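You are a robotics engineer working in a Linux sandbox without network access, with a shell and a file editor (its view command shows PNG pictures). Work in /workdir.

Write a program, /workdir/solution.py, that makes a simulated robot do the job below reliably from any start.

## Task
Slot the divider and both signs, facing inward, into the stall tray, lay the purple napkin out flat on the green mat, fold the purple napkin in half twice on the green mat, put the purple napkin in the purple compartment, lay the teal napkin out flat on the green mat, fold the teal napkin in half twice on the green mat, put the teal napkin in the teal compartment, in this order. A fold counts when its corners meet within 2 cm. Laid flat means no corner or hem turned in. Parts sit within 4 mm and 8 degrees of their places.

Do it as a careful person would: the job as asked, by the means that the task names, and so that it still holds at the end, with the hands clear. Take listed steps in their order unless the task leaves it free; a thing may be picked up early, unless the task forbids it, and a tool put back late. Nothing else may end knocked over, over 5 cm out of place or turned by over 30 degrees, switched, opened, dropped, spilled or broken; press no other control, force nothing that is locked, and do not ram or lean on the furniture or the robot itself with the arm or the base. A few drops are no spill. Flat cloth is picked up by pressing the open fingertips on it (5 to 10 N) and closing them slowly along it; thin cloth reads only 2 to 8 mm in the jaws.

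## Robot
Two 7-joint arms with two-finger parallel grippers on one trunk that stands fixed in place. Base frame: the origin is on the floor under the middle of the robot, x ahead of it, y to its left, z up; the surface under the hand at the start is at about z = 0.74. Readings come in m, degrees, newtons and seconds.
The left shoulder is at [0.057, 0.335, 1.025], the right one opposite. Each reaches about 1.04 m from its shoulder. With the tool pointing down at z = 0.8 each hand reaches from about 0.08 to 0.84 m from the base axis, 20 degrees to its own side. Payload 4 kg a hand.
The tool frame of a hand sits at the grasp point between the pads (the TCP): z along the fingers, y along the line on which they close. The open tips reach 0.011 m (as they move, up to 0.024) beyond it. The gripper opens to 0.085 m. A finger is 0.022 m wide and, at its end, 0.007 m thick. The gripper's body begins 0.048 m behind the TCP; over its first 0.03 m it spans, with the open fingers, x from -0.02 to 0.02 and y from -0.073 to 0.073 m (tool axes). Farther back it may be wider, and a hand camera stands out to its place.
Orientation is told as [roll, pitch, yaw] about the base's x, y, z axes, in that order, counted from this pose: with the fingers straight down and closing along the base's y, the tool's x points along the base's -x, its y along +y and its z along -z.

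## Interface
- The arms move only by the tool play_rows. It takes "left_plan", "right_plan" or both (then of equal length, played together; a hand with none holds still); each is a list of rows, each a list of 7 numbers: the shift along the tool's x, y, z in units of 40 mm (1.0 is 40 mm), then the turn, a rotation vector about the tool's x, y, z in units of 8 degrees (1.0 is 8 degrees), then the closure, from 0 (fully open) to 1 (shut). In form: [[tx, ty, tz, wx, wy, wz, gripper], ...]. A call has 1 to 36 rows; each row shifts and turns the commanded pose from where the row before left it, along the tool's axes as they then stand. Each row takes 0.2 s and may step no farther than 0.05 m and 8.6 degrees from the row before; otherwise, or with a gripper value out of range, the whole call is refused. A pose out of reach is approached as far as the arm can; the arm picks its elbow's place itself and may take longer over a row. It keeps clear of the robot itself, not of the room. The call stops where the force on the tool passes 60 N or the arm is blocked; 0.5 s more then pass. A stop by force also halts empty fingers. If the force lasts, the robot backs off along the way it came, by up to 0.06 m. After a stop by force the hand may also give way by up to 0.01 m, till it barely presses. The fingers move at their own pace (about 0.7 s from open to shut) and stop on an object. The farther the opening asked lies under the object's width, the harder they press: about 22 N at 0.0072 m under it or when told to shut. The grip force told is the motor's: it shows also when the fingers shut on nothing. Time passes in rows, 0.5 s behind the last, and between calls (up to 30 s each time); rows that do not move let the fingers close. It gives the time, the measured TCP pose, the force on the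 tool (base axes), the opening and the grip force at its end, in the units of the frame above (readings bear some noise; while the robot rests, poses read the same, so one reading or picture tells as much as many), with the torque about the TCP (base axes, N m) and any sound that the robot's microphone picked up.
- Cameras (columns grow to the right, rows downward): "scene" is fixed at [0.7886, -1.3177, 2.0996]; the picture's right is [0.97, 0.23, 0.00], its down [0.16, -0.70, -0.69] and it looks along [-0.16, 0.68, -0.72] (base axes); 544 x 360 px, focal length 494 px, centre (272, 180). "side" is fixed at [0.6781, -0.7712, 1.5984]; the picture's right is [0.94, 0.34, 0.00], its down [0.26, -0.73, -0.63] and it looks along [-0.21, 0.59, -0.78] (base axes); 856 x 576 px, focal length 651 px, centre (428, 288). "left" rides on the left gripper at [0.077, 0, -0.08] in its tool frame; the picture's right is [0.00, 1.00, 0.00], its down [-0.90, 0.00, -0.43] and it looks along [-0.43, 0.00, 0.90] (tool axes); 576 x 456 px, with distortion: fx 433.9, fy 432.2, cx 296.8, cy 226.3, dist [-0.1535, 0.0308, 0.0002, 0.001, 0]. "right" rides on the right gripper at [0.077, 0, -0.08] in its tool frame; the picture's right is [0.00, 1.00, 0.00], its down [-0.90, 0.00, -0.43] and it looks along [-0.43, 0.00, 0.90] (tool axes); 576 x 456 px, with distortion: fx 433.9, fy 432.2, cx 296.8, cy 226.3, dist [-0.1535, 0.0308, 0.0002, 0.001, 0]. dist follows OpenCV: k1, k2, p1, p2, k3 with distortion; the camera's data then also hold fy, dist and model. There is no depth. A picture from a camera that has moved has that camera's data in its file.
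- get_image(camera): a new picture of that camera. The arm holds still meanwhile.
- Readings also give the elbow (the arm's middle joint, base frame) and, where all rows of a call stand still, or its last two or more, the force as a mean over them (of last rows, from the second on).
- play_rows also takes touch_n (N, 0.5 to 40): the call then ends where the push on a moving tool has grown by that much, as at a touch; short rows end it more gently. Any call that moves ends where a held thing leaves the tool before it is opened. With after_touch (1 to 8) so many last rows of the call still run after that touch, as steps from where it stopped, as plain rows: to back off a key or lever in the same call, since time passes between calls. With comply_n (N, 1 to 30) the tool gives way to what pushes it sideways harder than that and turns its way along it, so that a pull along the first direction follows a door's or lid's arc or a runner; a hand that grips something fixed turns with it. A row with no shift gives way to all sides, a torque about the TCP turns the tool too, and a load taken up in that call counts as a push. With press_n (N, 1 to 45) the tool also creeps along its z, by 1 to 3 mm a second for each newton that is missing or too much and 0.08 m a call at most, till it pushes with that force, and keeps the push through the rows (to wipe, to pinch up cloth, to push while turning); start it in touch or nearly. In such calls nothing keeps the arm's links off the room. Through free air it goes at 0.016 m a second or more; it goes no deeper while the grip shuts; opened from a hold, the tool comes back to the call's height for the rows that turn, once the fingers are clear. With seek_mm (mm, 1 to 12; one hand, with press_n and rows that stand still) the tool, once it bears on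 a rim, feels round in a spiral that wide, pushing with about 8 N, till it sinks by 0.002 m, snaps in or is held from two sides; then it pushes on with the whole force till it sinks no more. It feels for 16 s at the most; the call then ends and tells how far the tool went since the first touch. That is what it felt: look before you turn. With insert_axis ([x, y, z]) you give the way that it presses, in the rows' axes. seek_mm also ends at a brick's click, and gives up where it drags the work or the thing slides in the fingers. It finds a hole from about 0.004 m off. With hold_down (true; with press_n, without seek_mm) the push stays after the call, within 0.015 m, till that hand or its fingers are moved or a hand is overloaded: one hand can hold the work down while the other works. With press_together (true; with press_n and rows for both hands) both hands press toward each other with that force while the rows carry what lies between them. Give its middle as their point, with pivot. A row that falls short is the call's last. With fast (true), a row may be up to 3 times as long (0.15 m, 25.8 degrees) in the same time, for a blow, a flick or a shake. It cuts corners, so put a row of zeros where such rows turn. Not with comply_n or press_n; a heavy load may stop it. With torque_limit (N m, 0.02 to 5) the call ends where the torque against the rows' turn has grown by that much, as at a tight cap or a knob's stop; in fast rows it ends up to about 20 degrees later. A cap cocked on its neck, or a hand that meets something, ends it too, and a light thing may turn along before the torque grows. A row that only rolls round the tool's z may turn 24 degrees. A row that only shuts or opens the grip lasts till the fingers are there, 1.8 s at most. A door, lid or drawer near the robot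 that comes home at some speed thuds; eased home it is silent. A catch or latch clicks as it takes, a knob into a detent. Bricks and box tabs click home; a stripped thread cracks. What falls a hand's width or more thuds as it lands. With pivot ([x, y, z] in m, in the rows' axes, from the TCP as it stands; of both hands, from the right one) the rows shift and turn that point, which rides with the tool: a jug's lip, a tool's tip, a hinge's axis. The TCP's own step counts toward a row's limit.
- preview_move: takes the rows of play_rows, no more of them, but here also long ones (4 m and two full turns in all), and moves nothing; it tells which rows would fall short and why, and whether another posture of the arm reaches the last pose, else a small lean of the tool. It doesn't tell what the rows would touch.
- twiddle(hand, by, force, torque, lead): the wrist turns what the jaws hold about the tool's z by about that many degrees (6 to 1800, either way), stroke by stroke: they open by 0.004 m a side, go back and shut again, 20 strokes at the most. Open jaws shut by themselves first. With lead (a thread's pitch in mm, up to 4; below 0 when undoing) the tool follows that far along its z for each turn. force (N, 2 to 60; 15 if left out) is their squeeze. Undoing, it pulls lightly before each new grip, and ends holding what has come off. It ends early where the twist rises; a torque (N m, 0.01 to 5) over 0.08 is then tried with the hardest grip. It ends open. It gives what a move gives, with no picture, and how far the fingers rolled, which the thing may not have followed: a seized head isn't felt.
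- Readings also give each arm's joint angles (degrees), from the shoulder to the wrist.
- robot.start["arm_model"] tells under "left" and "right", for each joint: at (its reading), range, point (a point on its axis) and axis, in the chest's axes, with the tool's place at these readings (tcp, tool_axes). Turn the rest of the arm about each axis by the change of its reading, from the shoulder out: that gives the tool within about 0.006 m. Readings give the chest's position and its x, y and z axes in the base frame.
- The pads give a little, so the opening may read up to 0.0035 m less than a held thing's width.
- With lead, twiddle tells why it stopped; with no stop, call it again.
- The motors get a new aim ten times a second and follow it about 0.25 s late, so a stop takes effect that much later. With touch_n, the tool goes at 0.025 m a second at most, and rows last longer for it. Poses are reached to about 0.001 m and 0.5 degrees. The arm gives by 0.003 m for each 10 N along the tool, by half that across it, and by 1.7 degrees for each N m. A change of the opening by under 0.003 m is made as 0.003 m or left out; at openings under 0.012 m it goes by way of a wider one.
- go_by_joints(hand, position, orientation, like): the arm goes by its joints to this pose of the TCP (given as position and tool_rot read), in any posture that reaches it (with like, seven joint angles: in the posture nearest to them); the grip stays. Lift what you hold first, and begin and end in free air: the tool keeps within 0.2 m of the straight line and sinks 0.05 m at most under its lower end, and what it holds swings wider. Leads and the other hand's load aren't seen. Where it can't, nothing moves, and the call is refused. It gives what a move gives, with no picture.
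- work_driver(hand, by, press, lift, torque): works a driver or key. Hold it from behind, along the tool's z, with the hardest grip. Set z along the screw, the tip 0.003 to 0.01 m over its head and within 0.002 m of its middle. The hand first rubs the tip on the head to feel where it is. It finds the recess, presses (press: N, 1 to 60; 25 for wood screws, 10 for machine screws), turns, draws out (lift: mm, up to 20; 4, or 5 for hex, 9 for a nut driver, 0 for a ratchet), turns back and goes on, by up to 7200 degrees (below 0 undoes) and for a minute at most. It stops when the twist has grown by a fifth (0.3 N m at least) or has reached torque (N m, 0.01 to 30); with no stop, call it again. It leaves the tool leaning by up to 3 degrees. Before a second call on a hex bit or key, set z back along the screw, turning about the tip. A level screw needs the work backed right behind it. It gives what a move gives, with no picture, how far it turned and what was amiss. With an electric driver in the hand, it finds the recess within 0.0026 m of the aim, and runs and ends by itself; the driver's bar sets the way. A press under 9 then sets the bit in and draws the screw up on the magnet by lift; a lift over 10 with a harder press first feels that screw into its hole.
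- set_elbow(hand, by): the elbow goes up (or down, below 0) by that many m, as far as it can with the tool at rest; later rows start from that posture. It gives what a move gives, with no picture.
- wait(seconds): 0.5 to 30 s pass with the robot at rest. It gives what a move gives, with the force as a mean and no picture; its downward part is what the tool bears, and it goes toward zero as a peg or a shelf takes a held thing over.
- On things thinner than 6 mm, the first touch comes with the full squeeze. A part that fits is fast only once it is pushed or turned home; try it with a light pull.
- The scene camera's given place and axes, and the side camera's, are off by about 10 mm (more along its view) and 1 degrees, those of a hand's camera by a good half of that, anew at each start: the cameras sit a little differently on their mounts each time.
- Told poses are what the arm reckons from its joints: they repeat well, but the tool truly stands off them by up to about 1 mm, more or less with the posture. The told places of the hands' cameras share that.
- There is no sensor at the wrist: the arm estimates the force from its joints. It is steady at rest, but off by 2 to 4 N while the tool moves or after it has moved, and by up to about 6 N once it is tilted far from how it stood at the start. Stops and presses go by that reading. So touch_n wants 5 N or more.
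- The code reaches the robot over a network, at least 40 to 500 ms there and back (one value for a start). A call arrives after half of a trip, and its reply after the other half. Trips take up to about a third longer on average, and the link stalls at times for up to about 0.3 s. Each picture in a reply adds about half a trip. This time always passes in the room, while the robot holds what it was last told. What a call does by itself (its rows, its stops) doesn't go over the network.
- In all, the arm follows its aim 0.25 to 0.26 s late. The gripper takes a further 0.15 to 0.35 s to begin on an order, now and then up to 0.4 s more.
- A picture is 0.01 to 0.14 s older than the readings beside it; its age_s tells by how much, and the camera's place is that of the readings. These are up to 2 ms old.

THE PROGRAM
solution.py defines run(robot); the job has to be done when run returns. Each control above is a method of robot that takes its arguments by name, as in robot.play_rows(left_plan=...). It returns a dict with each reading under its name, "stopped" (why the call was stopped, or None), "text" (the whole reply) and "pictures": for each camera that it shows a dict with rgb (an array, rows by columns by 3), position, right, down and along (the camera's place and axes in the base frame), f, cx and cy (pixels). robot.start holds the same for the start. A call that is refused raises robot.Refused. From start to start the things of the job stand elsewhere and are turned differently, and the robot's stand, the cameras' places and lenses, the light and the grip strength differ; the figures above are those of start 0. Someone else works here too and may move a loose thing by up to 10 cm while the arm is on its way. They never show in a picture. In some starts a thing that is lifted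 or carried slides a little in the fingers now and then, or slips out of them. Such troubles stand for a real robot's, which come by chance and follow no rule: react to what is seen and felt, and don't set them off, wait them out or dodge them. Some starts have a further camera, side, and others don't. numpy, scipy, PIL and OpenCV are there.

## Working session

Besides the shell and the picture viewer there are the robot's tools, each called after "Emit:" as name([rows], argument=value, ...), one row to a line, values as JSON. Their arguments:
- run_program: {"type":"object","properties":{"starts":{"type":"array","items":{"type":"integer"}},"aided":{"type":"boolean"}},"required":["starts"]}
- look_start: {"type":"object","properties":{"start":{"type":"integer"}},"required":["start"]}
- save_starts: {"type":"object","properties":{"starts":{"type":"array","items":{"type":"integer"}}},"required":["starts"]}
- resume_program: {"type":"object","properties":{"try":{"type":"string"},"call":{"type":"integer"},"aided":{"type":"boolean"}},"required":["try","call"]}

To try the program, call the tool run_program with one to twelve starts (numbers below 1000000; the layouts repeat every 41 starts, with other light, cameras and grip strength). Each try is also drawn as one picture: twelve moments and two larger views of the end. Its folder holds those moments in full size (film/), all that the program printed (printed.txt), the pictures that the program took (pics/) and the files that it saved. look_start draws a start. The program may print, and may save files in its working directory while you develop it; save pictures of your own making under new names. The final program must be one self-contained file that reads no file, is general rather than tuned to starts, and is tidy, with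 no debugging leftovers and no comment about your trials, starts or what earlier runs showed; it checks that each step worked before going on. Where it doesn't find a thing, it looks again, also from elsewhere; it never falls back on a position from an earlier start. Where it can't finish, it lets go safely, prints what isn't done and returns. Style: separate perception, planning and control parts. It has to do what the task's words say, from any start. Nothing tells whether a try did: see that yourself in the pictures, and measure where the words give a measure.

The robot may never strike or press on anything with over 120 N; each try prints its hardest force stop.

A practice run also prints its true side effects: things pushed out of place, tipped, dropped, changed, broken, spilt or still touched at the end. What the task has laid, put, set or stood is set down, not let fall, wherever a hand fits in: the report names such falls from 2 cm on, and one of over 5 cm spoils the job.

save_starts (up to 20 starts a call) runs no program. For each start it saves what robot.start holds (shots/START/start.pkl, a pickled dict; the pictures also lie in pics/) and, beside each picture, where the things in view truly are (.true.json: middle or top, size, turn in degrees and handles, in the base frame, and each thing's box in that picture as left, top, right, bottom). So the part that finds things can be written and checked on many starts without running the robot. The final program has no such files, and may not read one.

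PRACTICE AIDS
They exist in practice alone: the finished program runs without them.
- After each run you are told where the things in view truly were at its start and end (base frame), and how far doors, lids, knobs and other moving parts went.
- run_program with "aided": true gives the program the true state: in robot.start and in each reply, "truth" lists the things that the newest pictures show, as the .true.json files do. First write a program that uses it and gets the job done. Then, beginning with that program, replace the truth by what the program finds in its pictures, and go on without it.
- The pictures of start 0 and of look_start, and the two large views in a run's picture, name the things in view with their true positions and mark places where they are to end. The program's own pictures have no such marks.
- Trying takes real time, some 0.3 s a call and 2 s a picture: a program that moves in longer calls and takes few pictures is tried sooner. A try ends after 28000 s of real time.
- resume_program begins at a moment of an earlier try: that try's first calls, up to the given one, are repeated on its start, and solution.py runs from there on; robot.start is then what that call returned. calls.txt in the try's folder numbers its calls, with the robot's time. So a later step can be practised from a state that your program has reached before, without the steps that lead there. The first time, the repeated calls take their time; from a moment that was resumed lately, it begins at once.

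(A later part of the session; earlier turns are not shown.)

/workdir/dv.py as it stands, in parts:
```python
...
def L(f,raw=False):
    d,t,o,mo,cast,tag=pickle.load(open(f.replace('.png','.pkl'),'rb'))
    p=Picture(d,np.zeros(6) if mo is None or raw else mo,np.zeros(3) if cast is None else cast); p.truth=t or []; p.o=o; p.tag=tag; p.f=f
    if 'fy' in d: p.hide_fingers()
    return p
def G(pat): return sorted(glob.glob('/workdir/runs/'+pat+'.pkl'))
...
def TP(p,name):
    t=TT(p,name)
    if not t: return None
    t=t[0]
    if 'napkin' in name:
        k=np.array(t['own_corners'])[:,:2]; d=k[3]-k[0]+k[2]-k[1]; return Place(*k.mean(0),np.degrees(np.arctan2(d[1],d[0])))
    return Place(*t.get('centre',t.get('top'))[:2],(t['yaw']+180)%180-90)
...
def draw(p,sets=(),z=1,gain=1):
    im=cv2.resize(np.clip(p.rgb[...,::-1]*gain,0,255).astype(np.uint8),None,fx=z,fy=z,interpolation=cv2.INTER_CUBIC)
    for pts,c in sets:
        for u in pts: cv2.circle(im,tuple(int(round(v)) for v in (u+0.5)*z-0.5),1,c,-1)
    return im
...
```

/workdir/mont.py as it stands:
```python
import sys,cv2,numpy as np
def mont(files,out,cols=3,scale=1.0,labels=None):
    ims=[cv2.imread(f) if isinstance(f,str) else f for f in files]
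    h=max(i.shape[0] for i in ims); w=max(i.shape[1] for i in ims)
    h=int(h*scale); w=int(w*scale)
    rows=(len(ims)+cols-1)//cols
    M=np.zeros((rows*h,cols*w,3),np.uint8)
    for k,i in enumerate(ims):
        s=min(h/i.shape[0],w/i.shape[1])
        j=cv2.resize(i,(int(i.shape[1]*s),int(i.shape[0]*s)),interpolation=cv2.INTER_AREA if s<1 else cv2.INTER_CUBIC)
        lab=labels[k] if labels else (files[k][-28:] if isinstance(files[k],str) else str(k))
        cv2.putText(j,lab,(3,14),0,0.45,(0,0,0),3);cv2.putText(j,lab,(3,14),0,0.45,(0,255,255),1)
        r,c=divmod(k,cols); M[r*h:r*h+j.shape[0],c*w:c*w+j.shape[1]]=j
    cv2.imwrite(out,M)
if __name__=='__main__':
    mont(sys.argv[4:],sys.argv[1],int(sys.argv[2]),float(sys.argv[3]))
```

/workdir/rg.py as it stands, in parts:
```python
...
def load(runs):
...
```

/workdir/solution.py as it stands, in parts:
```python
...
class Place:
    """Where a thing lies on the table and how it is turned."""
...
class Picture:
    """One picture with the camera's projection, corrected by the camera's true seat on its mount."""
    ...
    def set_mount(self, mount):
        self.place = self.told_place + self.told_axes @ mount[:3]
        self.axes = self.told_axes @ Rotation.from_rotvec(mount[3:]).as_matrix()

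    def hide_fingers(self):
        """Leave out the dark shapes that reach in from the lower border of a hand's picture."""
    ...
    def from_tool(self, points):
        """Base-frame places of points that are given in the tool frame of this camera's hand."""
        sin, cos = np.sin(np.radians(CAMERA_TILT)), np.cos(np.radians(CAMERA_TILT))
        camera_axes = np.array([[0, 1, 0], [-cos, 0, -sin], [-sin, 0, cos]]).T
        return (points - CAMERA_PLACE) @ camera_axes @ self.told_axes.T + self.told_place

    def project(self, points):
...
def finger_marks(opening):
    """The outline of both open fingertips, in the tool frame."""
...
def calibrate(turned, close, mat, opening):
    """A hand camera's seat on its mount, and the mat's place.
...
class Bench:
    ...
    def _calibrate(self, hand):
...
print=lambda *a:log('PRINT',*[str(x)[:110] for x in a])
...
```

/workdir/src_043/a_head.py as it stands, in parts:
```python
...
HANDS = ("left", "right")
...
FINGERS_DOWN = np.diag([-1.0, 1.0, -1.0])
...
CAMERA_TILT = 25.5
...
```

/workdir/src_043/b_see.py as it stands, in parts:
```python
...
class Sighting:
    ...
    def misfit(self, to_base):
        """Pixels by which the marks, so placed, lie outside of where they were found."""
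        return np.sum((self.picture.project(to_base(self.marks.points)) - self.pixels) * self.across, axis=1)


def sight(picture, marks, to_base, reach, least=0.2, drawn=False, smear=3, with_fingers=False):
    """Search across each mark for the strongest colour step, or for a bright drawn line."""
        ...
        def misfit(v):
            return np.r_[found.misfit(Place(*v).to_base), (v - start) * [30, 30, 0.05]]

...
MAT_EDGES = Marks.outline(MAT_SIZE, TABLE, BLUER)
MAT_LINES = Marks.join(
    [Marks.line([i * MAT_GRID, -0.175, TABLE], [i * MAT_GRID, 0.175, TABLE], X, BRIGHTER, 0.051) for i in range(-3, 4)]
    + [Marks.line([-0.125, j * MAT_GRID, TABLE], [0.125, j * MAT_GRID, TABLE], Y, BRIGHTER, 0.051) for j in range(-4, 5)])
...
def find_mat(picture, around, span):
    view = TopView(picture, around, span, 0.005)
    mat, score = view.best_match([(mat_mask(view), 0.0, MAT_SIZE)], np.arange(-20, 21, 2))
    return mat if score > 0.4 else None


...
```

```bash
cd /workdir; python cl.py 045 | cut -c1-260; tail -22 runs/045_start55/log.txt | cut -c1-200
```

```text
jg=12 s56p w1.5,2.0 F1 1 | w2.0 G14[10] | w1.5 G65[55](-22,-27,6)(-7,-17,5)(12,19,5)(18,23,5) >56 G44[38](-12,-15,7)(-5,-15,5)(12,21,5)(4,10,6) G47[40](-13,-17,8)(-4,-15,5)(13,21,5)(5,10,6)
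jg=12 s56t w2.0,1.5 F1 1 | w2.0 G14[16] !stop 168 stopped in row 12 (right hand): the held thing left >60 G9[5] | w2.0 G10[4] !stop 193 stopped in row 4 (right hand): the held thing left  >56 G10[4] G14[13]
jg=12 s57t w1.6,1.6 F1 5 | w2.0 G6[7] | w2.0 G8[12] >60 G17[4] G12[5]
jg=12 s58p w1.5,2.0 F1 1 | w2.0 G11[8] | w2.0 G19[17] >60 G14[5] G15[7]
jg=12 s58t w2.0,2.0 F1 1 | w2.0 G18[20] >60 G14[13] | w2.0 G18[21] >60 G15[13] G14[12]
jg=12 s60p w1.5,1.2 w2.1,2.1 F1 22 | w2.4 G28[23](-6,-3,1)(7,0,0)(-7,-9,0)(7,14,0) >60 G20[21] >60 G17[16] | w2.1 G19[18] >60 G13[14] G15[13]
jg=12 s61p w2.0,2.0 F1 2 | w2.0 G14[13] | w1.7 G17[18] >60 G11[4] G15[14]
jg=12 s62t w1.6,1.6 F1 2 | w2.0 G17[18] >60 G13[15] >60 G10[4] | w2.0 G44[16](-16,-5,6)(27,-8,5)(-10,5,8)(-1,8,11) >60 G41[6](-12,1,7)(28,-3,5)(-12,0,6)(-3,2,6) G45[23](-15,0,7)(29,-5,6)(-12,0,5)(-3,7,5)
jg=12 s63p w1.6,1.6 F1 1 | w2.0 G10[10] | w2.0 G10[10] >60 G15[5] G17[16]
jg=12 s64p w1.7,2.1 F1 2 | w2.3 G12[12] | w2.1 G12[14] >60 G16[1] G15[10]
jg=12 s64t w1.7,1.7 F1 4 | w2.1 G9[5] | w2.1 G10[6] >60 G11[9] G10[6]
jg=12 s65t w1.5,2.0 F1 5 | w2.0 G10[11] | w2.0 G13[15] >60 G11[6] G13[6]
jg=17 s57p w1.6,2.0 F1 2 | !stop 64 stopped in row 3 (right hand): the held thing left t w2.0 G8[8] | w2.0 G9[9] >60 G13[2] G11[6]
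jg=17 s59p w1.6,2.9 F1 1 | w2.4 G12[3] | w1.9 G19[7] >55 G14[11] G13[13]
jg=17 s59t w1.9,1.9 F1 2 | w1.9 G15[16] | w1.6 G26[28](-11,-9,6)(1,-7,5)(7,8,5)(2,6,6) >51 G20[13] G19[18]
jg=17 s60t w0.3,1.5 w0.0,0.0 w1.5,2.1 F1 54 | w2.7 G47[36](-7,-15,6)(20,13,0)(-22,-5,5)(10,6,3) >60 G28[12](-5,-9,17)(10,2,0)(-16,2,8)(10,6,3) !TROUBLE the teal napkin does not lie folded in half | w2.4 G38[81](-4,-11,21)(4,0,7)(-18,0,15)(17,11,10) >60 G33[64]
jg=17 s61t w2.0,2.0 F1 1 | w2.0 G13[11] | w1.7 G14[8] >60 G13[4] G12[4]
jg=17 s62p w1.6,1.6 F1 1 | w2.4 G7[8] | w1.6 G32[19](-9,-7,6)(-9,-8,5)(0,7,6)(18,8,7) >60 G21[11](-7,-3,9)(0,-5,7)(-3,5,11)(12,3,5) G21[13](-8,-3,5)(0,-5,5)(-3,4,7)(11,4,5)
jg=17 s63t w1.6,1.6 F1 6 | w2.0 G10[12] | w2.0 G9[10] >60 G11[5] G10[6]
jg=17 s65p w1.5,1.5 F1 2 | w2.0 G12[13] | w2.0 G17[18] !stop 101 stopped in row 4 (right hand): the held thing left  >60 G11[7] G13[15]
jg=17 s66p w1.6,2.1 F1 3 | w2.1 G13[15] | w2.1 G16[18] !stop 95 stopped in row 11 (right hand): the held thing left  >60 G13[4] G14[7]
jg=17 s66t w1.6,1.6 F1 7 | w2.1 G22[22](8,5,1)(-4,-4,0)(-11,-6,1)(7,6,1) >60 G15[7] | w2.1 G20[3] !stop 191 stopped in row 4 (right hand): the held thing left  >60 G16[6] G17[8]
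[ 36] cal (array([ -0.2,  -0.1, -12.1]), array([-0.3,  0.3, -0.3]), array([-0.1,  0.9, -0.1]))
[ 47]    find_mat 020_ri None BAD
[ 50]    find_mat 023_ri None BAD
[ 52]    find_mat 026_ri None BAD
[ 57]    find_mat 028_ri None BAD
[ 74]    find_mat 034_ri None BAD
[ 78]    find_mat 036_ri None BAD
[ 82]    find_mat 038_ri None BAD
[ 98]    find_mat 044_ri None BAD
[102]    find_mat 046_ri None BAD
[110]    find_mat 049_le None BAD
[113]    find_mat 051_le None BAD
[120]    find_mat 054_ri None BAD
[123]    find_mat 056_ri None BAD
[123] PRINT Stopped: the mat is not to be found. Not done: find the things on the table; slot the divider into the tray; s
[126] END real 208
```

```bash
cd /workdir
ls runs/045_start55/*.png | head -12; ls runs/045_start60/*.png | sed 's/.*\///' | tr '\n' ' '; grep -n "pinch\|mid\|fit_nap" runs/045_start60/log.txt | cut -c1-100
```

```text
runs/045_start55/001_sc_set_up.png
runs/045_start55/005_le_calibrate.png
runs/045_start55/007_le_calibrate.png
runs/045_start55/009_le_calibrate.png
runs/045_start55/011_le_calibrate.png
runs/045_start55/013_le_calibrate.png
runs/045_start55/015_le_calibrate.png
runs/045_start55/017_le_calibrate.png
runs/045_start55/020_ri_calibrate.png
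runs/045_start55/021_sc_leads.png
runs/045_start55/023_ri_calibrate.png
runs/045_start55/024_si_leads.png
001_sc_set_up.png 005_le_calibrate.png 007_le_calibrate.png 009_le_calibrate.png 011_le_calibrate.png 013_le_calibrate.png 016_ri_calibrate.png 018_ri_calibrate.png 020_ri_calibrate.png 022_ri_calibrate.png 024_ri_calibrate.png 025_sc_leads.png 027_ri_locate_tray.png 028_sc_leads.png 031_le_look_at_napkin.png 033_le_undisturbed.png 039_le_look_at_napkin.png 041_le_pinch_middle_line.png 043_ri_pinch_middle_line.png 045_le_undisturbed.png 046_ri_undisturbed.png 065_ri_look_on_mat.png 067_ri_pinch_packet.png 082_ri_look_on_mat.png 090_ri_look_on_mat.png 098_ri_look_on_mat.png 100_ri_locate_tray.png 102_ri_look_on_mat.png 104_ri_pinch_packet.png 114_ri_look_in_tray.png 122_ri_look_in_tray.png 129_ri_look_in_tray.png 130_sc_leads.png 133_le_look_at_napkin.png 135_le_undisturbed.png 141_le_look_at_napkin.png 143_le_undisturbed.png 149_le_look_at_napkin.png 151_le_pinch_middle_line.png 153_ri_pinch_middle_line.png 155_le_undisturbed.png 156_ri_undisturbed.png 178_ri_look_on_mat.png 180_ri_pinch_packet.png 195_ri_look_on_mat.png 203_ri_look_on_mat.png 205_ri_locate_tray.png 207_ri_look_on_mat.png 209_ri_pinch_packet.png 219_ri_look_in_tray.png 227_ri_look_in_tray.png 234_ri_look_in_tray.png film.png 4:[ 73]    fit_napkin 031_le [-1.5 -0.4 -3.8] 
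5:[ 91]    fit_napkin 039_le [-1.9  1.7 -3.9] 
7:[ 94]    mid 3.3
8:[ 98]    mid -9.8
9:[111]    pinch [0.0015, 0.0012]
10:[128]    pinch [0.0021, 0.0021]
14:[174]    pinch [0.0024]
23:[241]    pinch [0.0021]
29:[292]    fit_napkin 133_le [-1.7  0.1 -3.8] 
30:[310]    fit_napkin 141_le [-2.3  0.6 -3.9] 
31:[328]    fit_napkin 149_le [-2.5  0.4 -3.8] 
33:[331]    mid 2.7
34:[335]    mid -10.3
35:[348]    pinch [0.0003, 0.0015]
36:[358]    pinch [0.0, 0.0]
37:[372]    pinch [0.0015, 0.0021]
41:[418]    pinch [0.0027]
49:[470]    pinch [0.0024]
```

```bash
cd /workdir && grep -H "cal " runs/045*/log.txt | sed 's/array//g;s/runs.045_//;s/.log.txt//' | cut -c1-120; python mont.py pics/m45.png 4 0.5 runs/045_start55/{001_sc_set_up,005_le_calibrate,013_le_calibrate,020_ri_calibrate}.png runs/045_start60/{007_le_calibrate,009_le_calibrate,013_le_calibrate,024_ri_calibrate}.png
```

```text
start55:[ 36] cal (([ -0.2,  -0.1, -12.1]), ([-0.3,  0.3, -0.3]), ([-0.1,  0.9, -0.1]))
start56:[ 28] cal (([ 3.3,  0.6, -4.6]), ([0.5, 0. , 0.5]), ([0.1, 0.6, 0. ]))
start56:[ 50] cal (([-3.1, -1.7,  8.1]), ([-0.1, -0.7, -0.3]), ([-0.6, -0.4,  0. ]))
start57:[ 34] cal (([ 2.7,  5.5, -1.8]), ([-0.7, -0. ,  0.5]), ([-0.5,  0.2,  0.1]))
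start57:[ 56] cal (([-2.3, -3.8, -4.6]), ([-0.5, -0.1, -0.1]), ([ 0.1, -0.2,  0.1]))
start58:[ 32] cal (([-0.5,  0.3, -1. ]), ([ 0.4, -0.1,  0.5]), ([-0.3,  0.1, -0. ]))
start58:[ 53] cal (([ 4.2, -5.3,  1.2]), ([-0.1,  0.4,  0.3]), ([-1. ,  1.4, -0.1]))
start59:[ 30] cal (([ 0.5, -2.1, -2.7]), ([-0.6, -0.3, -0.2]), ([-0. ,  1.3,  0.1]))
start59:[ 52] cal (([-0.7, -7.6, -4.1]), ([-0.3,  0.3, -0. ]), ([0.9, 1.1, 0. ]))
start60:[ 37] cal (([  5.4,   7.5, -25.2]), ([ 0.5, -1.4,  3.7]), ([-2.8,  0.1, -3.9]))
start60:[ 60] cal (([0.8, 0.3, 9.8]), ([-0.6,  0.6, -0.2]), ([-0.3,  1. , -0. ]))
start61:[ 33] cal (([ 4.3,  4.6, -2.2]), ([-0.2,  0. ,  0. ]), ([-0.1,  0.2,  0.1]))
start61:[ 55] cal (([ -0.5,  -2.2, -10.1]), ([-0.3,  0.1,  0.4]), ([0.6, 0.1, 0.2]))
start62:[ 35] cal (([-1.4,  5.5,  7.1]), ([-0.6, -0. , -0.1]), ([-0.2,  0.8,  0. ]))
start62:[ 55] cal (([ 1.2, -1.8, -5.7]), ([-1.1,  0.3,  0.2]), ([-1.2,  1.6,  0. ]))
start63:[ 32] cal (([ 8.5, -3.2, -4.6]), ([-0. ,  0.2,  0.3]), ([-0.8,  0.5,  0. ]))
start63:[ 53] cal (([-1.7,  1. , -0.6]), ([-0.8, -0. , -0.2]), ([ 0.6, -0.3,  0. ]))
start64:[ 34] cal (([1.4, 1.8, 1. ]), ([-0.2,  0.1,  0.1]), ([-0.1,  0.2,  0. ]))
start64:[ 56] cal (([-4. , -7.6,  8. ]), ([-0.6,  0.5, -0.1]), ([-1. ,  0.5,  0. ]))
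start65:[ 34] cal (([-6.1, -3.8, -7.4]), ([ 0.1, -0.4, -0. ]), ([-0.3, -0.4,  0.1]))
start65:[ 56] cal (([-4.1,  5. , -1.2]), ([0.2, 0.6, 0.3]), ([-1.5, -0.1,  0.2]))
start66:[ 35] cal (([-4.1, -1.8, -2.8]), ([-1.4,  0.1, -0.5]), ([-0.3, -0.1,  0.1]))
start66:[ 58] cal (([-3.1, -1.8, -7.4]), ([ 0.2,  0.1, -0.1]), ([0.7, 0.7, 0.1]))
```

View /workdir/pics/m45.png

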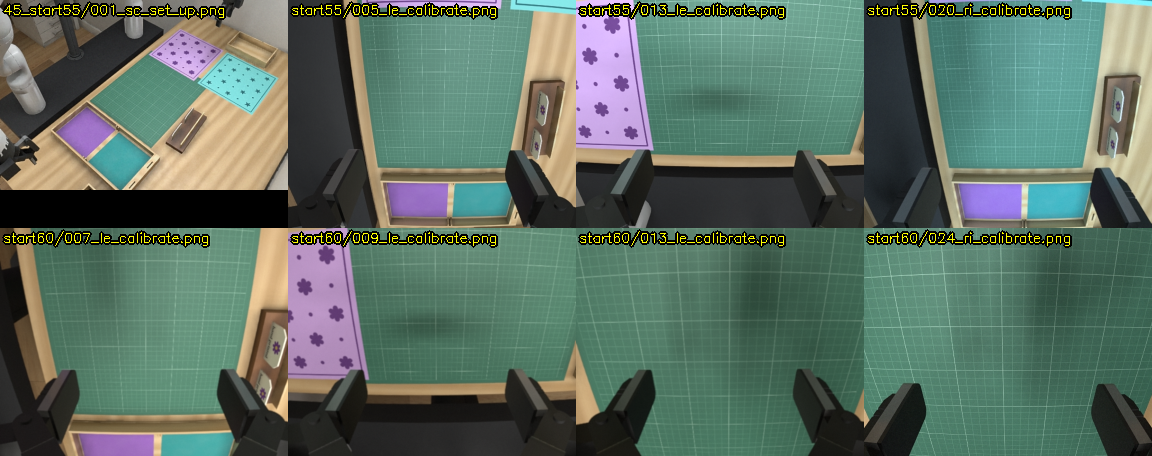

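```bash
cd /workdir && cat dv.py; cat > t_c60.py <<'E'
import sys,pickle,glob,cv2,numpy as np
import solution as S
from mont import mont
ims=[]
for r,h in (('045_start60','le'),('045_start60','ri'),('045_start55','le')):
    fs=sorted(glob.glob(f'runs/{r}/*_{h}_calibrate.pkl'))[-4:]
    P=[pickle.load(open(f,'rb')) for f in fs]
    pics=[S.Picture(p[0]) for p in P]; [p.hide_fingers() for p in pics]
    mat=[t for p in P for t in p[1] if t['name']=='green mat'][0]
    w=P[-1][2][('left' if h=='le' else 'right')+'_grip_width']
    o=S.calibrate(pics[:3],pics[3],S.Place(*mat['top'][:2]),w); print(o,w)
    c=pics[3]; im=cv2.resize(P[3][0]['rgb'][...,::-1].copy(),None,fx=2,fy=2); im=(255*(im/255.)**0.6).astype(np.uint8)
    for q in c.project(c.from_tool(S.finger_marks(w).points)): cv2.circle(im,tuple((q*2+0.5).astype(int)),1,(0,0,255),-1)
    c.set_mount(np.zeros(6))
    for q in c.project(c.from_tool(S.finger_marks(w).points)): cv2.circle(im,tuple((q*2+0.5).astype(int)),1,(255,0,0),-1)
    ims.append(im[500:])
cv2.imwrite('pics/m45.png',np.vstack(ims[:2]))
E
python t_c60.py
```

```text
import sys,time,os,pickle,glob
exec(open('/workdir/src/a_head.py').read()+open('/workdir/src/b_see.py').read()+open('/workdir/src/c_plan.py').read())
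from mont import mont
np.set_printoptions(suppress=True,linewidth=200,precision=1)
def L(f,raw=False):
    d,t,o,mo,cast,tag=pickle.load(open(f.replace('.png','.pkl'),'rb'))
    p=Picture(d,np.zeros(6) if mo is None or raw else mo,np.zeros(3) if cast is None else cast); p.truth=t or []; p.o=o; p.tag=tag; p.f=f
    if 'fy' in d: p.hide_fingers()
    return p
def G(pat): return sorted(glob.glob('/workdir/runs/'+pat+'.pkl'))
def TT(p,name): return [t for t in p.truth if t['name']==name]
def TP(p,name):
    t=TT(p,name)
    if not t: return None
    t=t[0]
    if 'napkin' in name:
        k=np.array(t['own_corners'])[:,:2]; d=k[3]-k[0]+k[2]-k[1]; return Place(*k.mean(0),np.degrees(np.arctan2(d[1],d[0])))
    return Place(*t.get('centre',t.get('top'))[:2],(t['yaw']+180)%180-90)
def perr(p,t): return None if p is None else np.array([(p.x-t.x)*1000,(p.y-t.y)*1000,p.yaw-t.yaw])
def draw(p,sets=(),z=1,gain=1):
    im=cv2.resize(np.clip(p.rgb[...,::-1]*gain,0,255).astype(np.uint8),None,fx=z,fy=z,interpolation=cv2.INTER_CUBIC)
    for pts,c in sets:
        for u in pts: cv2.circle(im,tuple(int(round(v)) for v in (u+0.5)*z-0.5),1,c,-1)
    return im
_cal={}
def LC(f):
    """with a fresh calibration"""
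    p=L(f); r=os.path.dirname(f); h=os.path.basename(f)[4:6]
    if h in('le','ri'):
        if (r,h) not in _cal:
            ps=[L(g,1) for g in sorted(glob.glob(r+f'/*{h}_calib*.pkl'))[:4]]; _cal[r,h]=calibrate(ps[:3],ps[3],TP(ps[1],'green mat'),0.0853)[0]
        p.set_mount(_cal[r,h])
    return p
def TB(p):
    if TT(p,'sign block'): return TP(p,'sign block')
    sg=[t for t in TT(p,'stall sign') if abs(t['foot_top_z'][0]-0.746)<0.002 and t['tilt']<5]
    t=max(sg,key=lambda t:t['centre'][1]); return Place(*t['centre'][:2],t['yaw']+90).shifted(0.022,-0.048)
(array([ 0. ,  0. , -0. ,  0. , -0. ,  0.1]), Place(x=np.float64(0.4472208300553249), y=np.float64(0.015140593217302876), yaw=np.float64(-3.8697506123163903))) 0.0852
(array([ 0.,  0.,  0., -0.,  0., -0.]), Place(x=np.float64(0.4496863433660528), y=np.float64(0.01604791930077455), yaw=np.float64(-0.0033439519895609553))) 0.0852
(array([-0., -0., -0., -0.,  0., -0.]), Place(x=np.float64(0.39994492242176577), y=np.float64(0.06587920314977178), yaw=np.float64(-0.09590226479522594))) 0.0853
```

View /workdir/pics/m45.png

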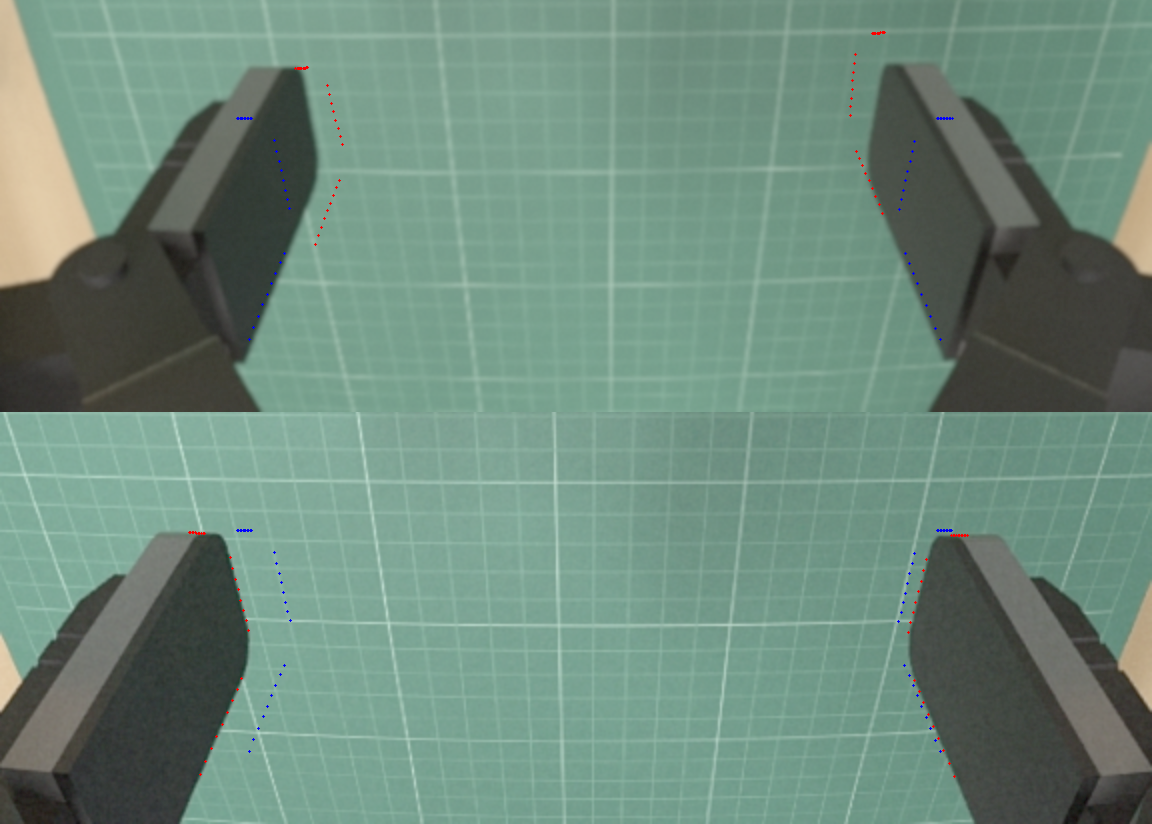

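```bash
cd /workdir && cat > t_c60.py <<'E'
from dv import *
import dv
ls=least_squares
def spy(f,x,**k):
    o=ls(f,x,**k); print(o.x[:3]*1000,np.degrees(o.x[3:6]).round(2).tolist(),o.x[6:8]*1000,round(o.x[8],2),o.x[9:]*1000,len(o.fun),(abs(o.fun)<1).mean().round(2)); return o
dv.least_squares=spy
for r,h in (('045_start60','le'),('045_start55','le')):
    fs=G(f'{r}/*_{h}_calibrate'); print([os.path.basename(f)[:3] for f in fs])
    for k in ([1],[1,len(fs)-4])[len(fs)>5]:
        ps=[L(f,1) for f in fs[k:k+4]]
        m=find_mat(L(fs[0],1),TP(ps[1],'green mat'),(0.7,0.7)); print(m)
        print(calibrate(ps[:3],ps[3],m,0.0853) is not None)
E
python t_c60.py
```

```text
['005', '007', '009', '011', '013']
Place(x=np.float64(0.455), y=np.float64(0.025), yaw=np.float64(2.0))
[ -0.4   7.3 -25.2] [0.46, 0.35, 0.18] [451.1  14.4] -0.11 [ 0.1 -0. ] 164 0.99
[ -0.4   7.  -25.7] [0.41, 0.35, 0.17] [450.9  14.4] 0.01 [-0. -0.] 173 0.99
[-20.2  14.9 -22.2] [0.98, 5.43, -8.44] [459.6  13.6] 9.94 [ 0.  -0.5] 196 0.92
[ -3.4   7.8 -25.1] [0.53, 1.45, -2.42] [453.   14.7] 2.88 [-0.  -3.3] 396 0.93
[ -3.9   7.  -25.2] [0.41, 1.54, -2.5] [453.2  14.7] 2.97 [-0.9 -2.5] 409 0.95
[ -3.8   7.  -25.3] [0.41, 1.53, -2.47] [453.1  14.7] 2.95 [-0.9 -2.5] 407 0.95
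True
['005', '007', '009', '011', '013', '015', '017']
Place(x=np.float64(0.395), y=np.float64(0.025), yaw=np.float64(0.0))
[  2.3   3.9 -11.3] [-0.35, 0.38, -0.96] [403.4   5.1] 0.5 [-0.  0.] 201 1.0
[  2.5   3.8 -11.4] [-0.33, 0.36, -0.93] [403.3   5.6] 0.49 [-0.  0.] 203 1.0
[ -1.    1.1 -10.9] [-0.55, 0.48, -1.54] [401.3 -46.4] 1.07 [-0.3 -0.1] 238 0.98
[ -0.5   0.3 -12.7] [-0.13, 0.27, -0.71] [399.6 -43.5] 0.23 [-2.3  0.2] 430 0.96
[  0.   -0.  -12.3] [-0.19, 0.17, -0.37] [399.1 -43.7] -0.13 [-4.8  0.1] 437 0.98
[  0.   -0.  -12.3] [-0.18, 0.17, -0.37] [399.1 -43.7] -0.14 [-4.9  0.1] 432 0.99
True
Place(x=np.float64(0.395), y=np.float64(0.025), yaw=np.float64(0.0))
[  0.7   3.4 -11.2] [-0.11, 0.09, 0.03] [399.4  42.9] -0.55 [ 0.2 -0. ] 111 0.99
[  0.8   1.6 -11.2] [-0.21, 0.06, 0.01] [399.2  -1.9] -0.54 [0.2 0. ] 115 0.99
[ -0.3   0.2 -12. ] [-0.15, 0.3, -0.36] [400.1  42.5] -0.1 [0.1 0. ] 164 0.99
[ -0.2  -0.1 -12.1] [-0.25, 0.29, -0.34] [399.9  45.9] -0.1 [-1.1 -0.5] 384 0.98
[ -0.2  -0.1 -12.1] [-0.25, 0.29, -0.34] [399.9  45.9] -0.1 [-0.5 -0.4] 384 0.98
[ -0.2  -0.1 -12.1] [-0.25, 0.29, -0.34] [399.9  45.9] -0.1 [-0.5 -0.4] 385 0.98
True
```

```bash
cd /workdir && cat > t_c60.py <<'E'
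from dv import *
def run(r,h):
    fs=G(f'{r}/*_{h}_calibrate')[-4:]; ps=[L(f,1) for f in fs]; m=TP(ps[1],'green mat')
    v=np.r_[np.zeros(6),0,m.x,m.y,0.]; f0=ps[0].focal.copy()
    def setv(v):
        for p in ps: p.set_mount(v[:6]); p.focal=f0*(1+v[6])
        return Place(v[7],v[8],0).to_base
    for reach in (0.045,0.02,0.008,0.004,0.003,0.002):
        tb=setv(v); S=[sight(p,MAT_EDGES,tb,reach,0.35) for p in ps[:3]]
        if reach<0.005: S+=[sight(p,MAT_LINES,tb,reach,0.025,drawn=True,smear=20) for p in ps]
        v=least_squares(lambda v:(lambda tb:np.concatenate([s.misfit(tb) for s in S]+[v[:7]/[.02,.02,.02,.02,.02,.02,.03]]))(setv(v)),v,loss='cauchy',f_scale=max(.6,150*reach),x_scale=0.01).x
    tb=setv(v); res=np.concatenate([s.misfit(tb) for s in S])
    c=ps[3]; fm=sight(c,finger_marks(0.0853),c.from_tool,0.004,0.2,with_fingers=True); mf=fm.misfit(c.from_tool)
    print(r,h,f0,v[:3]*1000,np.degrees(v[3:6]).round(2).tolist(),'df%% %.2f'%(v[6]*100),len(res),'%.2f'%np.median(abs(res)),'fing',len(mf),'%.1f'%np.median(abs(mf)), len(S[-1].scale))
    return c
c=run('045_start60','le'); im=draw(c,[(c.project(c.from_tool(finger_marks(0.0853).points)),(0,0,255))],2,1.5); cv2.imwrite('pics/m45.png',im[500:])
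for s in (60,55,56,57,62,64): 
    for h in ('le','ri')[s==60:]:
        if (s,h)!=(55,'ri'): run('045_start%d'%s,h)
E
python t_c60.py
```

```text
045_start60 le [433.9 432.2] [  0.1   7.2 -21.4] [0.49, 0.27, 0.2] df% -0.96 421 0.23 fing 56 6.6 50
045_start60 ri [433.9 432.2] [ 1.1  2.  11.6] [-0.32, 0.53, -0.23] df% -0.53 465 0.13 fing 56 3.4 44
045_start55 le [433.9 432.2] [-0.8  1.5 -9.6] [-0.03, 0.38, -0.4] df% -0.65 412 0.23 fing 49 2.5 50
045_start56 le [433.9 432.2] [ 3.1  1.4 -2.3] [0.66, 0.04, 0.53] df% -0.56 406 0.16 fing 50 1.7 46
045_start56 ri [433.9 432.2] [-2.9 -0.2 11. ] [0.15, -0.7, -0.29] df% -0.76 452 0.17 fing 46 3.4 43
045_start57 le [433.9 432.2] [3.1 6.1 0.2] [-0.56, -0.1, 0.6] df% -0.48 404 0.17 fing 54 1.2 47
045_start57 ri [433.9 432.2] [-2.3 -2.7 -2.4] [-0.34, -0.13, -0.04] df% -0.55 486 0.20 fing 53 1.6 45
045_start62 le [433.9 432.2] [-0.9  6.4  9.9] [-0.44, -0.07, -0.13] df% -0.73 404 0.18 fing 51 3.5 42
045_start62 ri [433.9 432.2] [ 1.  -0.9 -2.3] [-1.0, 0.31, 0.24] df% -1.00 463 0.25 fing 49 2.1 50
045_start64 le [433.9 432.2] [2.4 2.6 3.6] [-0.08, -0.06, 0.05] df% -0.62 392 0.15 fing 55 0.4 44
045_start64 ri [433.9 432.2] [-4.3 -6.4 10.3] [-0.4, 0.54, -0.09] df% -0.61 479 0.15 fing 46 1.7 48
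```

View /workdir/pics/m45.png

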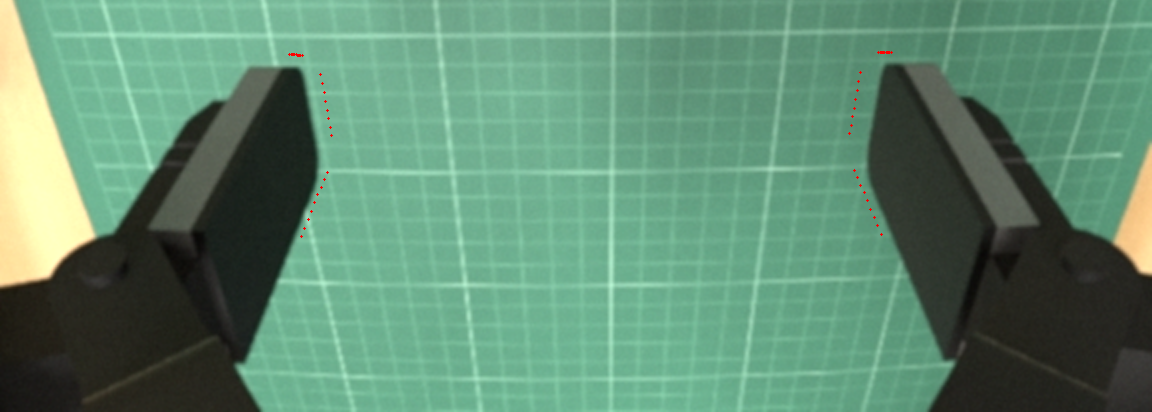

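```bash
cd /workdir && cat > t_c61.py <<'E'
from dv import *
for s in range(55,67):
  for h,H in (('le','left'),('ri','right')):
    fs=G(f'045_start{s}/*_{h}_calibrate')
    if not fs: continue
    d,t,o,*_=pickle.load(open(fs[-1],'rb'))
    A=Rotation.from_euler('xyz',o[H+'_tool_rot'],degrees=True).as_matrix()@FINGERS_DOWN
    print(s,h,(np.array(d['position'])-o[H+'_position'])@A*1000,(np.array(d['along'])@A).round(3).tolist(),d['f'],d['cx'],d['cy'],d['dist'],o[H+'_grip_width'],d.get('age_s'))
E
python t_c61.py
```

```text
55 le [ 76.8   0.1 -80.6] [-0.43, -0.001, 0.903] 433.9 296.8 226.3 [-0.2  0.   0.   0.   0. ] 0.0853 0.018
55 ri [ 76.9   0.7 -80.6] [-0.428, -0.001, 0.904] 433.9 296.8 226.3 [-0.2  0.   0.   0.   0. ] 0.0853 0.03
56 le [ 76.7   0.1 -80.5] [-0.43, -0.001, 0.903] 433.9 296.8 226.3 [-0.2  0.   0.   0.   0. ] 0.0853 0.024
56 ri [ 78.   -0.1 -80.3] [-0.431, -0.0, 0.902] 433.9 296.8 226.3 [-0.2  0.   0.   0.   0. ] 0.0853 0.046
57 le [ 77.1  -0.2 -80. ] [-0.431, 0.002, 0.902] 433.9 296.8 226.3 [-0.2  0.   0.   0.   0. ] 0.0853 0.03
57 ri [ 77.5  -0.3 -79.9] [-0.431, 0.001, 0.902] 433.9 296.8 226.3 [-0.2  0.   0.   0.   0. ] 0.0853 0.03
58 le [ 76.3  -0.4 -80.3] [-0.431, 0.001, 0.903] 433.9 296.8 226.3 [-0.2  0.   0.   0.   0. ] 0.0852 0.132
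58 ri [ 76.4   0.5 -80.1] [-0.432, 0.001, 0.902] 433.9 296.8 226.3 [-0.2  0.   0.   0.   0. ] 0.0852 0.138
59 le [ 77.1  -0.2 -80.4] [-0.431, -0.0, 0.902] 433.9 296.8 226.3 [-0.2  0.   0.   0.   0. ] 0.0851 0.031
59 ri [ 77.5  -0.4 -80.3] [-0.432, 0.001, 0.902] 433.9 296.8 226.3 [-0.2  0.   0.   0.   0. ] 0.0851 0.025
60 le [ 72.8  -0.4 -70.4] [-0.429, -0.001, 0.903] 433.9 296.8 226.3 [-0.2  0.   0.   0.   0. ] 0.0852 0.028
60 ri [ 75.9  -0.1 -80.1] [-0.43, 0.0, 0.903] 433.9 296.8 226.3 [-0.2  0.   0.   0.   0. ] 0.0852 0.024
61 le [ 76.8   0.1 -80.2] [-0.429, 0.0, 0.903] 433.9 296.8 226.3 [-0.2  0.   0.   0.   0. ] 0.0851 0.017
61 ri [ 77.2  -0.6 -80.7] [-0.43, 0.0, 0.903] 433.9 296.8 226.3 [-0.2  0.   0.   0.   0. ] 0.0851 0.024
62 le [ 76.5  -0.1 -80.7] [-0.43, -0.0, 0.903] 433.9 296.8 226.3 [-0.2  0.   0.   0.   0. ] 0.0852 0.024
62 ri [ 75.8   1.2 -80.3] [-0.431, -0.0, 0.902] 433.9 296.8 226.3 [-0.2  0.   0.   0.   0. ] 0.0852 0.018
63 le [ 76.7  -0.2 -80.9] [-0.429, -0.0, 0.903] 433.9 296.8 226.3 [-0.2  0.   0.   0.   0. ] 0.0852 0.082
63 ri [ 76.6  -0.7 -80. ] [-0.43, 0.0, 0.903] 433.9 296.8 226.3 [-0.2  0.   0.   0.   0. ] 0.0852 0.08
64 le [ 76.8  -0.5 -80.9] [-0.429, -0.001, 0.903] 433.9 296.8 226.3 [-0.2  0.   0.   0.   0. ] 0.0853 0.035
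64 ri [ 76.1   1.3 -80.4] [-0.431, -0.0, 0.902] 433.9 296.8 226.3 [-0.2  0.   0.   0.   0. ] 0.0853 0.037
65 le [ 76.6  -0.2 -80.7] [-0.429, 0.001, 0.903] 433.9 296.8 226.3 [-0.2  0.   0.   0.   0. ] 0.0853 0.048
65 ri [ 76.9   0.9 -80.1] [-0.431, 0.001, 0.903] 433.9 296.8 226.3 [-0.2  0.   0.   0.   0. ] 0.0853 0.03
66 le [ 76.5  -0.8 -80.8] [-0.429, 0.0, 0.903] 433.9 296.8 226.3 [-0.2  0.   0.   0.   0. ] 0.0853 0.108
66 ri [ 76.3  -0.8 -80.3] [-0.431, 0.001, 0.902] 433.9 296.8 226.3 [-0.2  0.   0.   0.   0. ] 0.0853 0.091
```

```bash
cd /workdir && cat > t_c61.py <<'E'
from dv import *
def rel(d,o,H):
    A=Rotation.from_euler('xyz',o[H+'_tool_rot'],degrees=True).as_matrix()@FINGERS_DOWN
    return (np.array(d['position'])-o[H+'_position'])@A*1000
for s,h,H in ((60,'le','left'),(64,'ri','right')):
    for f in G(f'045_start{s}/*_{h}_*')[:9]:
        d,t,o,*_=pickle.load(open(f,'rb')); print(s,os.path.basename(f)[:18],rel(d,o,H),o['clock'],o[H+'_tool_rot'])
print(o.keys(),d.keys())
for f in sorted(glob.glob('shots/*/start.pkl')):
    o=pickle.load(open(f,'rb'))
    for H in HANDS:
        r=rel(o['pictures'][H],o,H)
        if np.abs(r-[77,0,-80.3]).max()>0.8: print(f,H,r)
E
python t_c61.py; grep -B1 -A2 get_image runs/045_start60/calls.txt | head -12
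```

```text
60 005_le_calibrate.p [ 72.5   0.3 -70.2] 25.1 [0.1, -0.1, -89.9]
60 007_le_calibrate.p [ 72.9   0.4 -70.4] 27.1 [0.1, -0.1, -89.9]
60 009_le_calibrate.p [ 72.8  -0.1 -69.9] 30.8 [0.0, 0.0, 179.7]
60 011_le_calibrate.p [ 72.9  -0.2 -70.2] 34.5 [-0.1, 0.1, 90.3]
60 013_le_calibrate.p [ 72.8  -0.4 -70.4] 36.8 [0.2, -0.1, 89.9]
60 031_le_look_at_nap [ 72.5   0.1 -70.3] 73.2 [0.1, 0.0, -89.8]
60 033_le_undisturbed [ 73.1   0.  -70.3] 76.7 [-0.1, -4.0, -93.8]
60 039_le_look_at_nap [ 72.6   0.3 -69.9] 91.2 [-0.1, -0.2, -90.0]
60 041_le_pinch_middl [ 72.6  -0.  -70.5] 93.8 [-0.1, -0.2, -90.0]
64 016_ri_calibrate.p [ 77.5  -0.8 -80.3] 44.8 [0.0, -0.4, -90.2]
64 018_ri_calibrate.p [ 77.7  -1.2 -80.2] 47.0 [0.0, 0.0, -89.8]
64 020_ri_calibrate.p [ 76.1  -0.8 -79.9] 50.5 [-0.1, -0.2, 180.0]
64 022_ri_calibrate.p [ 76.4   1.  -80.6] 54.1 [0.0, -0.1, 90.0]
64 024_ri_calibrate.p [ 76.1   1.3 -80.4] 56.0 [0.0, 0.0, 90.0]
64 027_ri_locate_tray [ 77.9  -0.8 -80.2] 62.9 [0.3, -0.2, -90.0]
64 044_ri_pinch_middl [ 76.7   0.8 -80.3] 94.4 [0.2, 0.2, 90.2]
64 047_ri_undisturbed [ 76.3   1.  -80.3] 96.6 [-0.1, -0.4, 90.2]
64 059_ri_look_on_mat [ 76.2  -0.5 -80. ] 129.5 [0.0, 0.2, 179.9]
dict_keys(['stopped', 'clock', 'left_position', 'left_tool_rot', 'left_wrist_force', 'left_moment', 'left_grip_width', 'left_finger_force', 'left_joint angles', 'left_elbow', 'right_position', 'right_tool_rot', 'right_wrist_force', 'right_moment', 'right_grip_width', 'right_finger_force', 'right_joint angles', 'right_elbow', "right joints allow a turn about the tool's z of", 'chest position', 'chest axes']) dict_keys(['position', 'right', 'down', 'along', 'f', 'cx', 'cy', 'fy', 'dist', 'model', 'age_s', 'rgb'])
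shots/0/start.pkl right [ 77.9  -0.7 -79.9]
shots/1/start.pkl right [ 75.8   0.8 -79.9]
shots/10/start.pkl right [ 75.8  -0.9 -76.9]
shots/11/start.pkl right [ 77.8  -1.  -80.2]
shots/12/start.pkl right [ 75.8  -0.1 -80.4]
shots/15/start.pkl right [ 77.6  -1.1 -80.2]
shots/17/start.pkl right [ 76.2  -0.4 -80.2]
shots/18/start.pkl right [ 76.2  -0.9 -80.1]
shots/19/start.pkl right [ 75.9  -0.7 -80.2]
shots/2/start.pkl left [ 76.2  -0.  -79.2]
shots/20/start.pkl right [ 75.8  -0.7 -80.1]
shots/21/start.pkl right [ 77.3   1.2 -80. ]
shots/22/start.pkl right [ 77.9  -0.3 -80.4]
shots/23/start.pkl right [ 77.8  -0.5 -79.9]
shots/25/start.pkl right [ 77.6  -0.9 -80.3]
shots/26/start.pkl right [ 76.3  -1.  -80.3]
shots/27/start.pkl right [ 81.6  -0.4 -78.4]
shots/28/start.pkl right [ 77.5  -1.1 -80.4]
shots/3/start.pkl right [ 76.9   1.1 -80.5]
shots/30/start.pkl right [ 77.1   1.3 -80.2]
shots/32/start.pkl right [ 76.7  -1.  -79.9]
shots/33/start.pkl right [ 77.5   1.  -80.3]
shots/34/start.pkl right [ 77.1   0.8 -79.9]
shots/35/start.pkl right [ 78.    0.1 -80.4]
shots/36/start.pkl right [ 77.7  -1.2 -80.2]
shots/38/start.pkl right [ 76.6   0.9 -80. ]
shots/4/start.pkl right [ 78.2   0.1 -80.3]
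shots/40/start.pkl right [ 77.2  -1.1 -79.8]
shots/41/start.pkl right [ 75.6  -0.1 -80. ]
shots/42/start.pkl right [ 77.8  -0.3 -80.1]
shots/5/start.pkl right [ 76.1   0.5 -80.2]
shots/8/start.pkl right [ 76.4  -1.3 -80. ]
1 0.2 s get_image
2 9.8 s go_by_joints
3 21.8 s go_by_joints
4 25.1 s play_rows
5 25.4 s get_image
6 27.1 s play_rows
7 27.3 s get_image
8 30.8 s play_rows
9 31.0 s get_image
10 34.5 s play_rows
11 34.7 s get_image
12 36.8 s play_rows
```

```bash
cd /workdir && cat > t_c61.py <<'E'
from dv import *
np.set_printoptions(precision=2)
sin, cos = np.sin(np.radians(CAMERA_TILT)), np.cos(np.radians(CAMERA_TILT))
CA = np.array([[0, 1, 0], [-cos, 0, -sin], [-sin, 0, cos]]).T
for s in (56,57,60,62,64,65):
  for h,H in (('le','left'),('ri','right')):
    As,ds,rs=[],[],[]
    for f in G(f'045_start{s}/*_{h}_*'):
        d,t,o,*_=pickle.load(open(f,'rb')); A=np.array([d['right'],d['down'],d['along']]).T@CA.T
        B=Rotation.from_euler('xyz',o[H+'_tool_rot'],degrees=True).as_matrix()@FINGERS_DOWN
        As.append(np.c_[A,np.diag([1,1,0])[:,:2]]); ds.append((np.array(d['position'])-o[H+'_position'])*1000); rs.append(Rotation.from_matrix(B@A.T).as_rotvec(degrees=True))
    M=np.vstack(As); y=np.concatenate(ds); x=np.linalg.lstsq(M,y,rcond=None)[0]
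    print(s,h,len(ds),'mount',x[:3],'base off',x[3:],'sd',(M@x-y).reshape(-1,3).std(0),'rot',np.mean(rs,0),np.std(rs,0))
E
python t_c61.py; grep -h "over right" runs/041*/log.txt | cut -c1-70 | head -30
```

```text
56 le 18 mount [ 76.94  -0.01 -80.33] base off [-0.19  0.09] sd [0.15 0.23 0.15] rot [-0.07  0.03 -0.01] [0.06 0.03 0.04]
56 ri 29 mount [ 76.88  -0.04 -80.18] base off [-0.25 -1.06] sd [0.16 0.2  0.22] rot [-0.08  0.03  0.02] [0.04 0.04 0.03]
57 le 17 mount [ 76.96  -0.01 -80.39] base off [-0.13 -0.13] sd [0.2  0.21 0.29] rot [-0.06 -0.06 -0.11] [0.04 0.04 0.12]
57 ri 28 mount [ 76.94   0.12 -80.16] base off [ 0.3  -0.83] sd [0.19 0.15 0.19] rot [-0.05 -0.05 -0.07] [0.03 0.03 0.04]
60 le 17 mount [ 72.83  -0.11 -70.19] base off [ 0.17 -0.05] sd [0.18 0.19 0.27] rot [-0.01 -0.01  0.07] [0.04 0.03 0.04]
60 ri 31 mount [ 77.02  -0.04 -80.15] base off [-0.1   1.01] sd [0.21 0.23 0.33] rot [ 0.02 -0.    0.09] [0.04 0.04 0.08]
62 le 18 mount [ 76.95  -0.12 -80.52] base off [0.12 0.23] sd [0.13 0.16 0.16] rot [-0.07  0.02  0.03] [0.04 0.03 0.04]
62 ri 30 mount [ 76.86  -0.06 -80.16] base off [-0.94  0.81] sd [0.24 0.22 0.17] rot [-0.06  0.01  0.05] [0.03 0.04 0.05]
64 le 18 mount [ 76.96  -0.09 -80.58] base off [0.17 0.11] sd [0.2  0.17 0.15] rot [0.03 0.02 0.01] [0.05 0.05 0.05]
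64 ri 28 mount [ 76.94   0.04 -80.14] base off [-0.96  0.64] sd [0.21 0.27 0.22] rot [0.01 0.02 0.04] [0.03 0.03 0.04]
65 le 20 mount [ 76.91  -0.1  -80.29] base off [0.05 0.05] sd [0.23 0.25 0.27] rot [-0.01 -0.02 -0.  ] [0.05 0.04 0.04]
65 ri 29 mount [ 76.96   0.04 -80.11] base off [-0.79  0.23] sd [0.15 0.14 0.18] rot [ 0.   -0.01  0.01] [0.04 0.04 0.04]
[131]    over right 0 [-0.  1.  1.] tilt 4
[197]    over right 0 [-1.  0. -1.] tilt 0
[258]    over right 0 [ 0.  0. -0.] tilt 0
[128]    over right 0 [-2.  2. -1.] tilt 4
[181]    over right 0 [-1.  1. -0.] tilt 0
[245]    over right 0 [-1.1 -0.2 -1. ] tilt 0
[105]    over right 0 [ 1.  1. -0.] tilt 3
[155]    over right 0 [ 1. -1. -1.] tilt 0
[204]    over right 0 [ 0. -0. -0.] tilt 0
[107]    over right -4 [-0.  1. -2.] tilt 4
[158]    over right 0 [ 1. -2. -0.] tilt 0
[208]    over right 0 [ 0.  1. -2.] tilt 0
[ 99]    over right 0 [ 1.  1. -0.] tilt 3
[148]    over right 0 [ 0. -1. -0.] tilt 0
[198]    over right 0 [-1. -3. -1.] tilt 0
[104]    over right -4 [-1.  1. -0.] tilt 4
[155]    over right 0 [0. 0. 2.] tilt 0
[206]    over right 0 [-1. -1. -4.] tilt 0
[103]    over right 0 [-1.  1. -2.] tilt 4
[150]    over right 0 [-1. -0. -0.] tilt 0
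[196]    over right 0 [-1. -0. -0.] tilt 0
[ 99]    over right 0 [-1.  2. -0.] tilt 4
[146]    over right 0 [-1. -1. -1.] tilt 0
[193]    over right 0 [-1. -2. -0.] tilt 0
[105]    over right 0 [-0. -0. -1.] tilt 4
[156]    over right 0 [ 0. -1. -1.] tilt 1
[206]    over right 0 [ 0. -0. -0.] tilt 0
[115]    over right 0 [-2.  2. -0.] tilt 3
[172]    over right 0 [-2.  1. -5.] tilt 1
[224]    over right 0 [-2.  2. -1.] tilt 0
```

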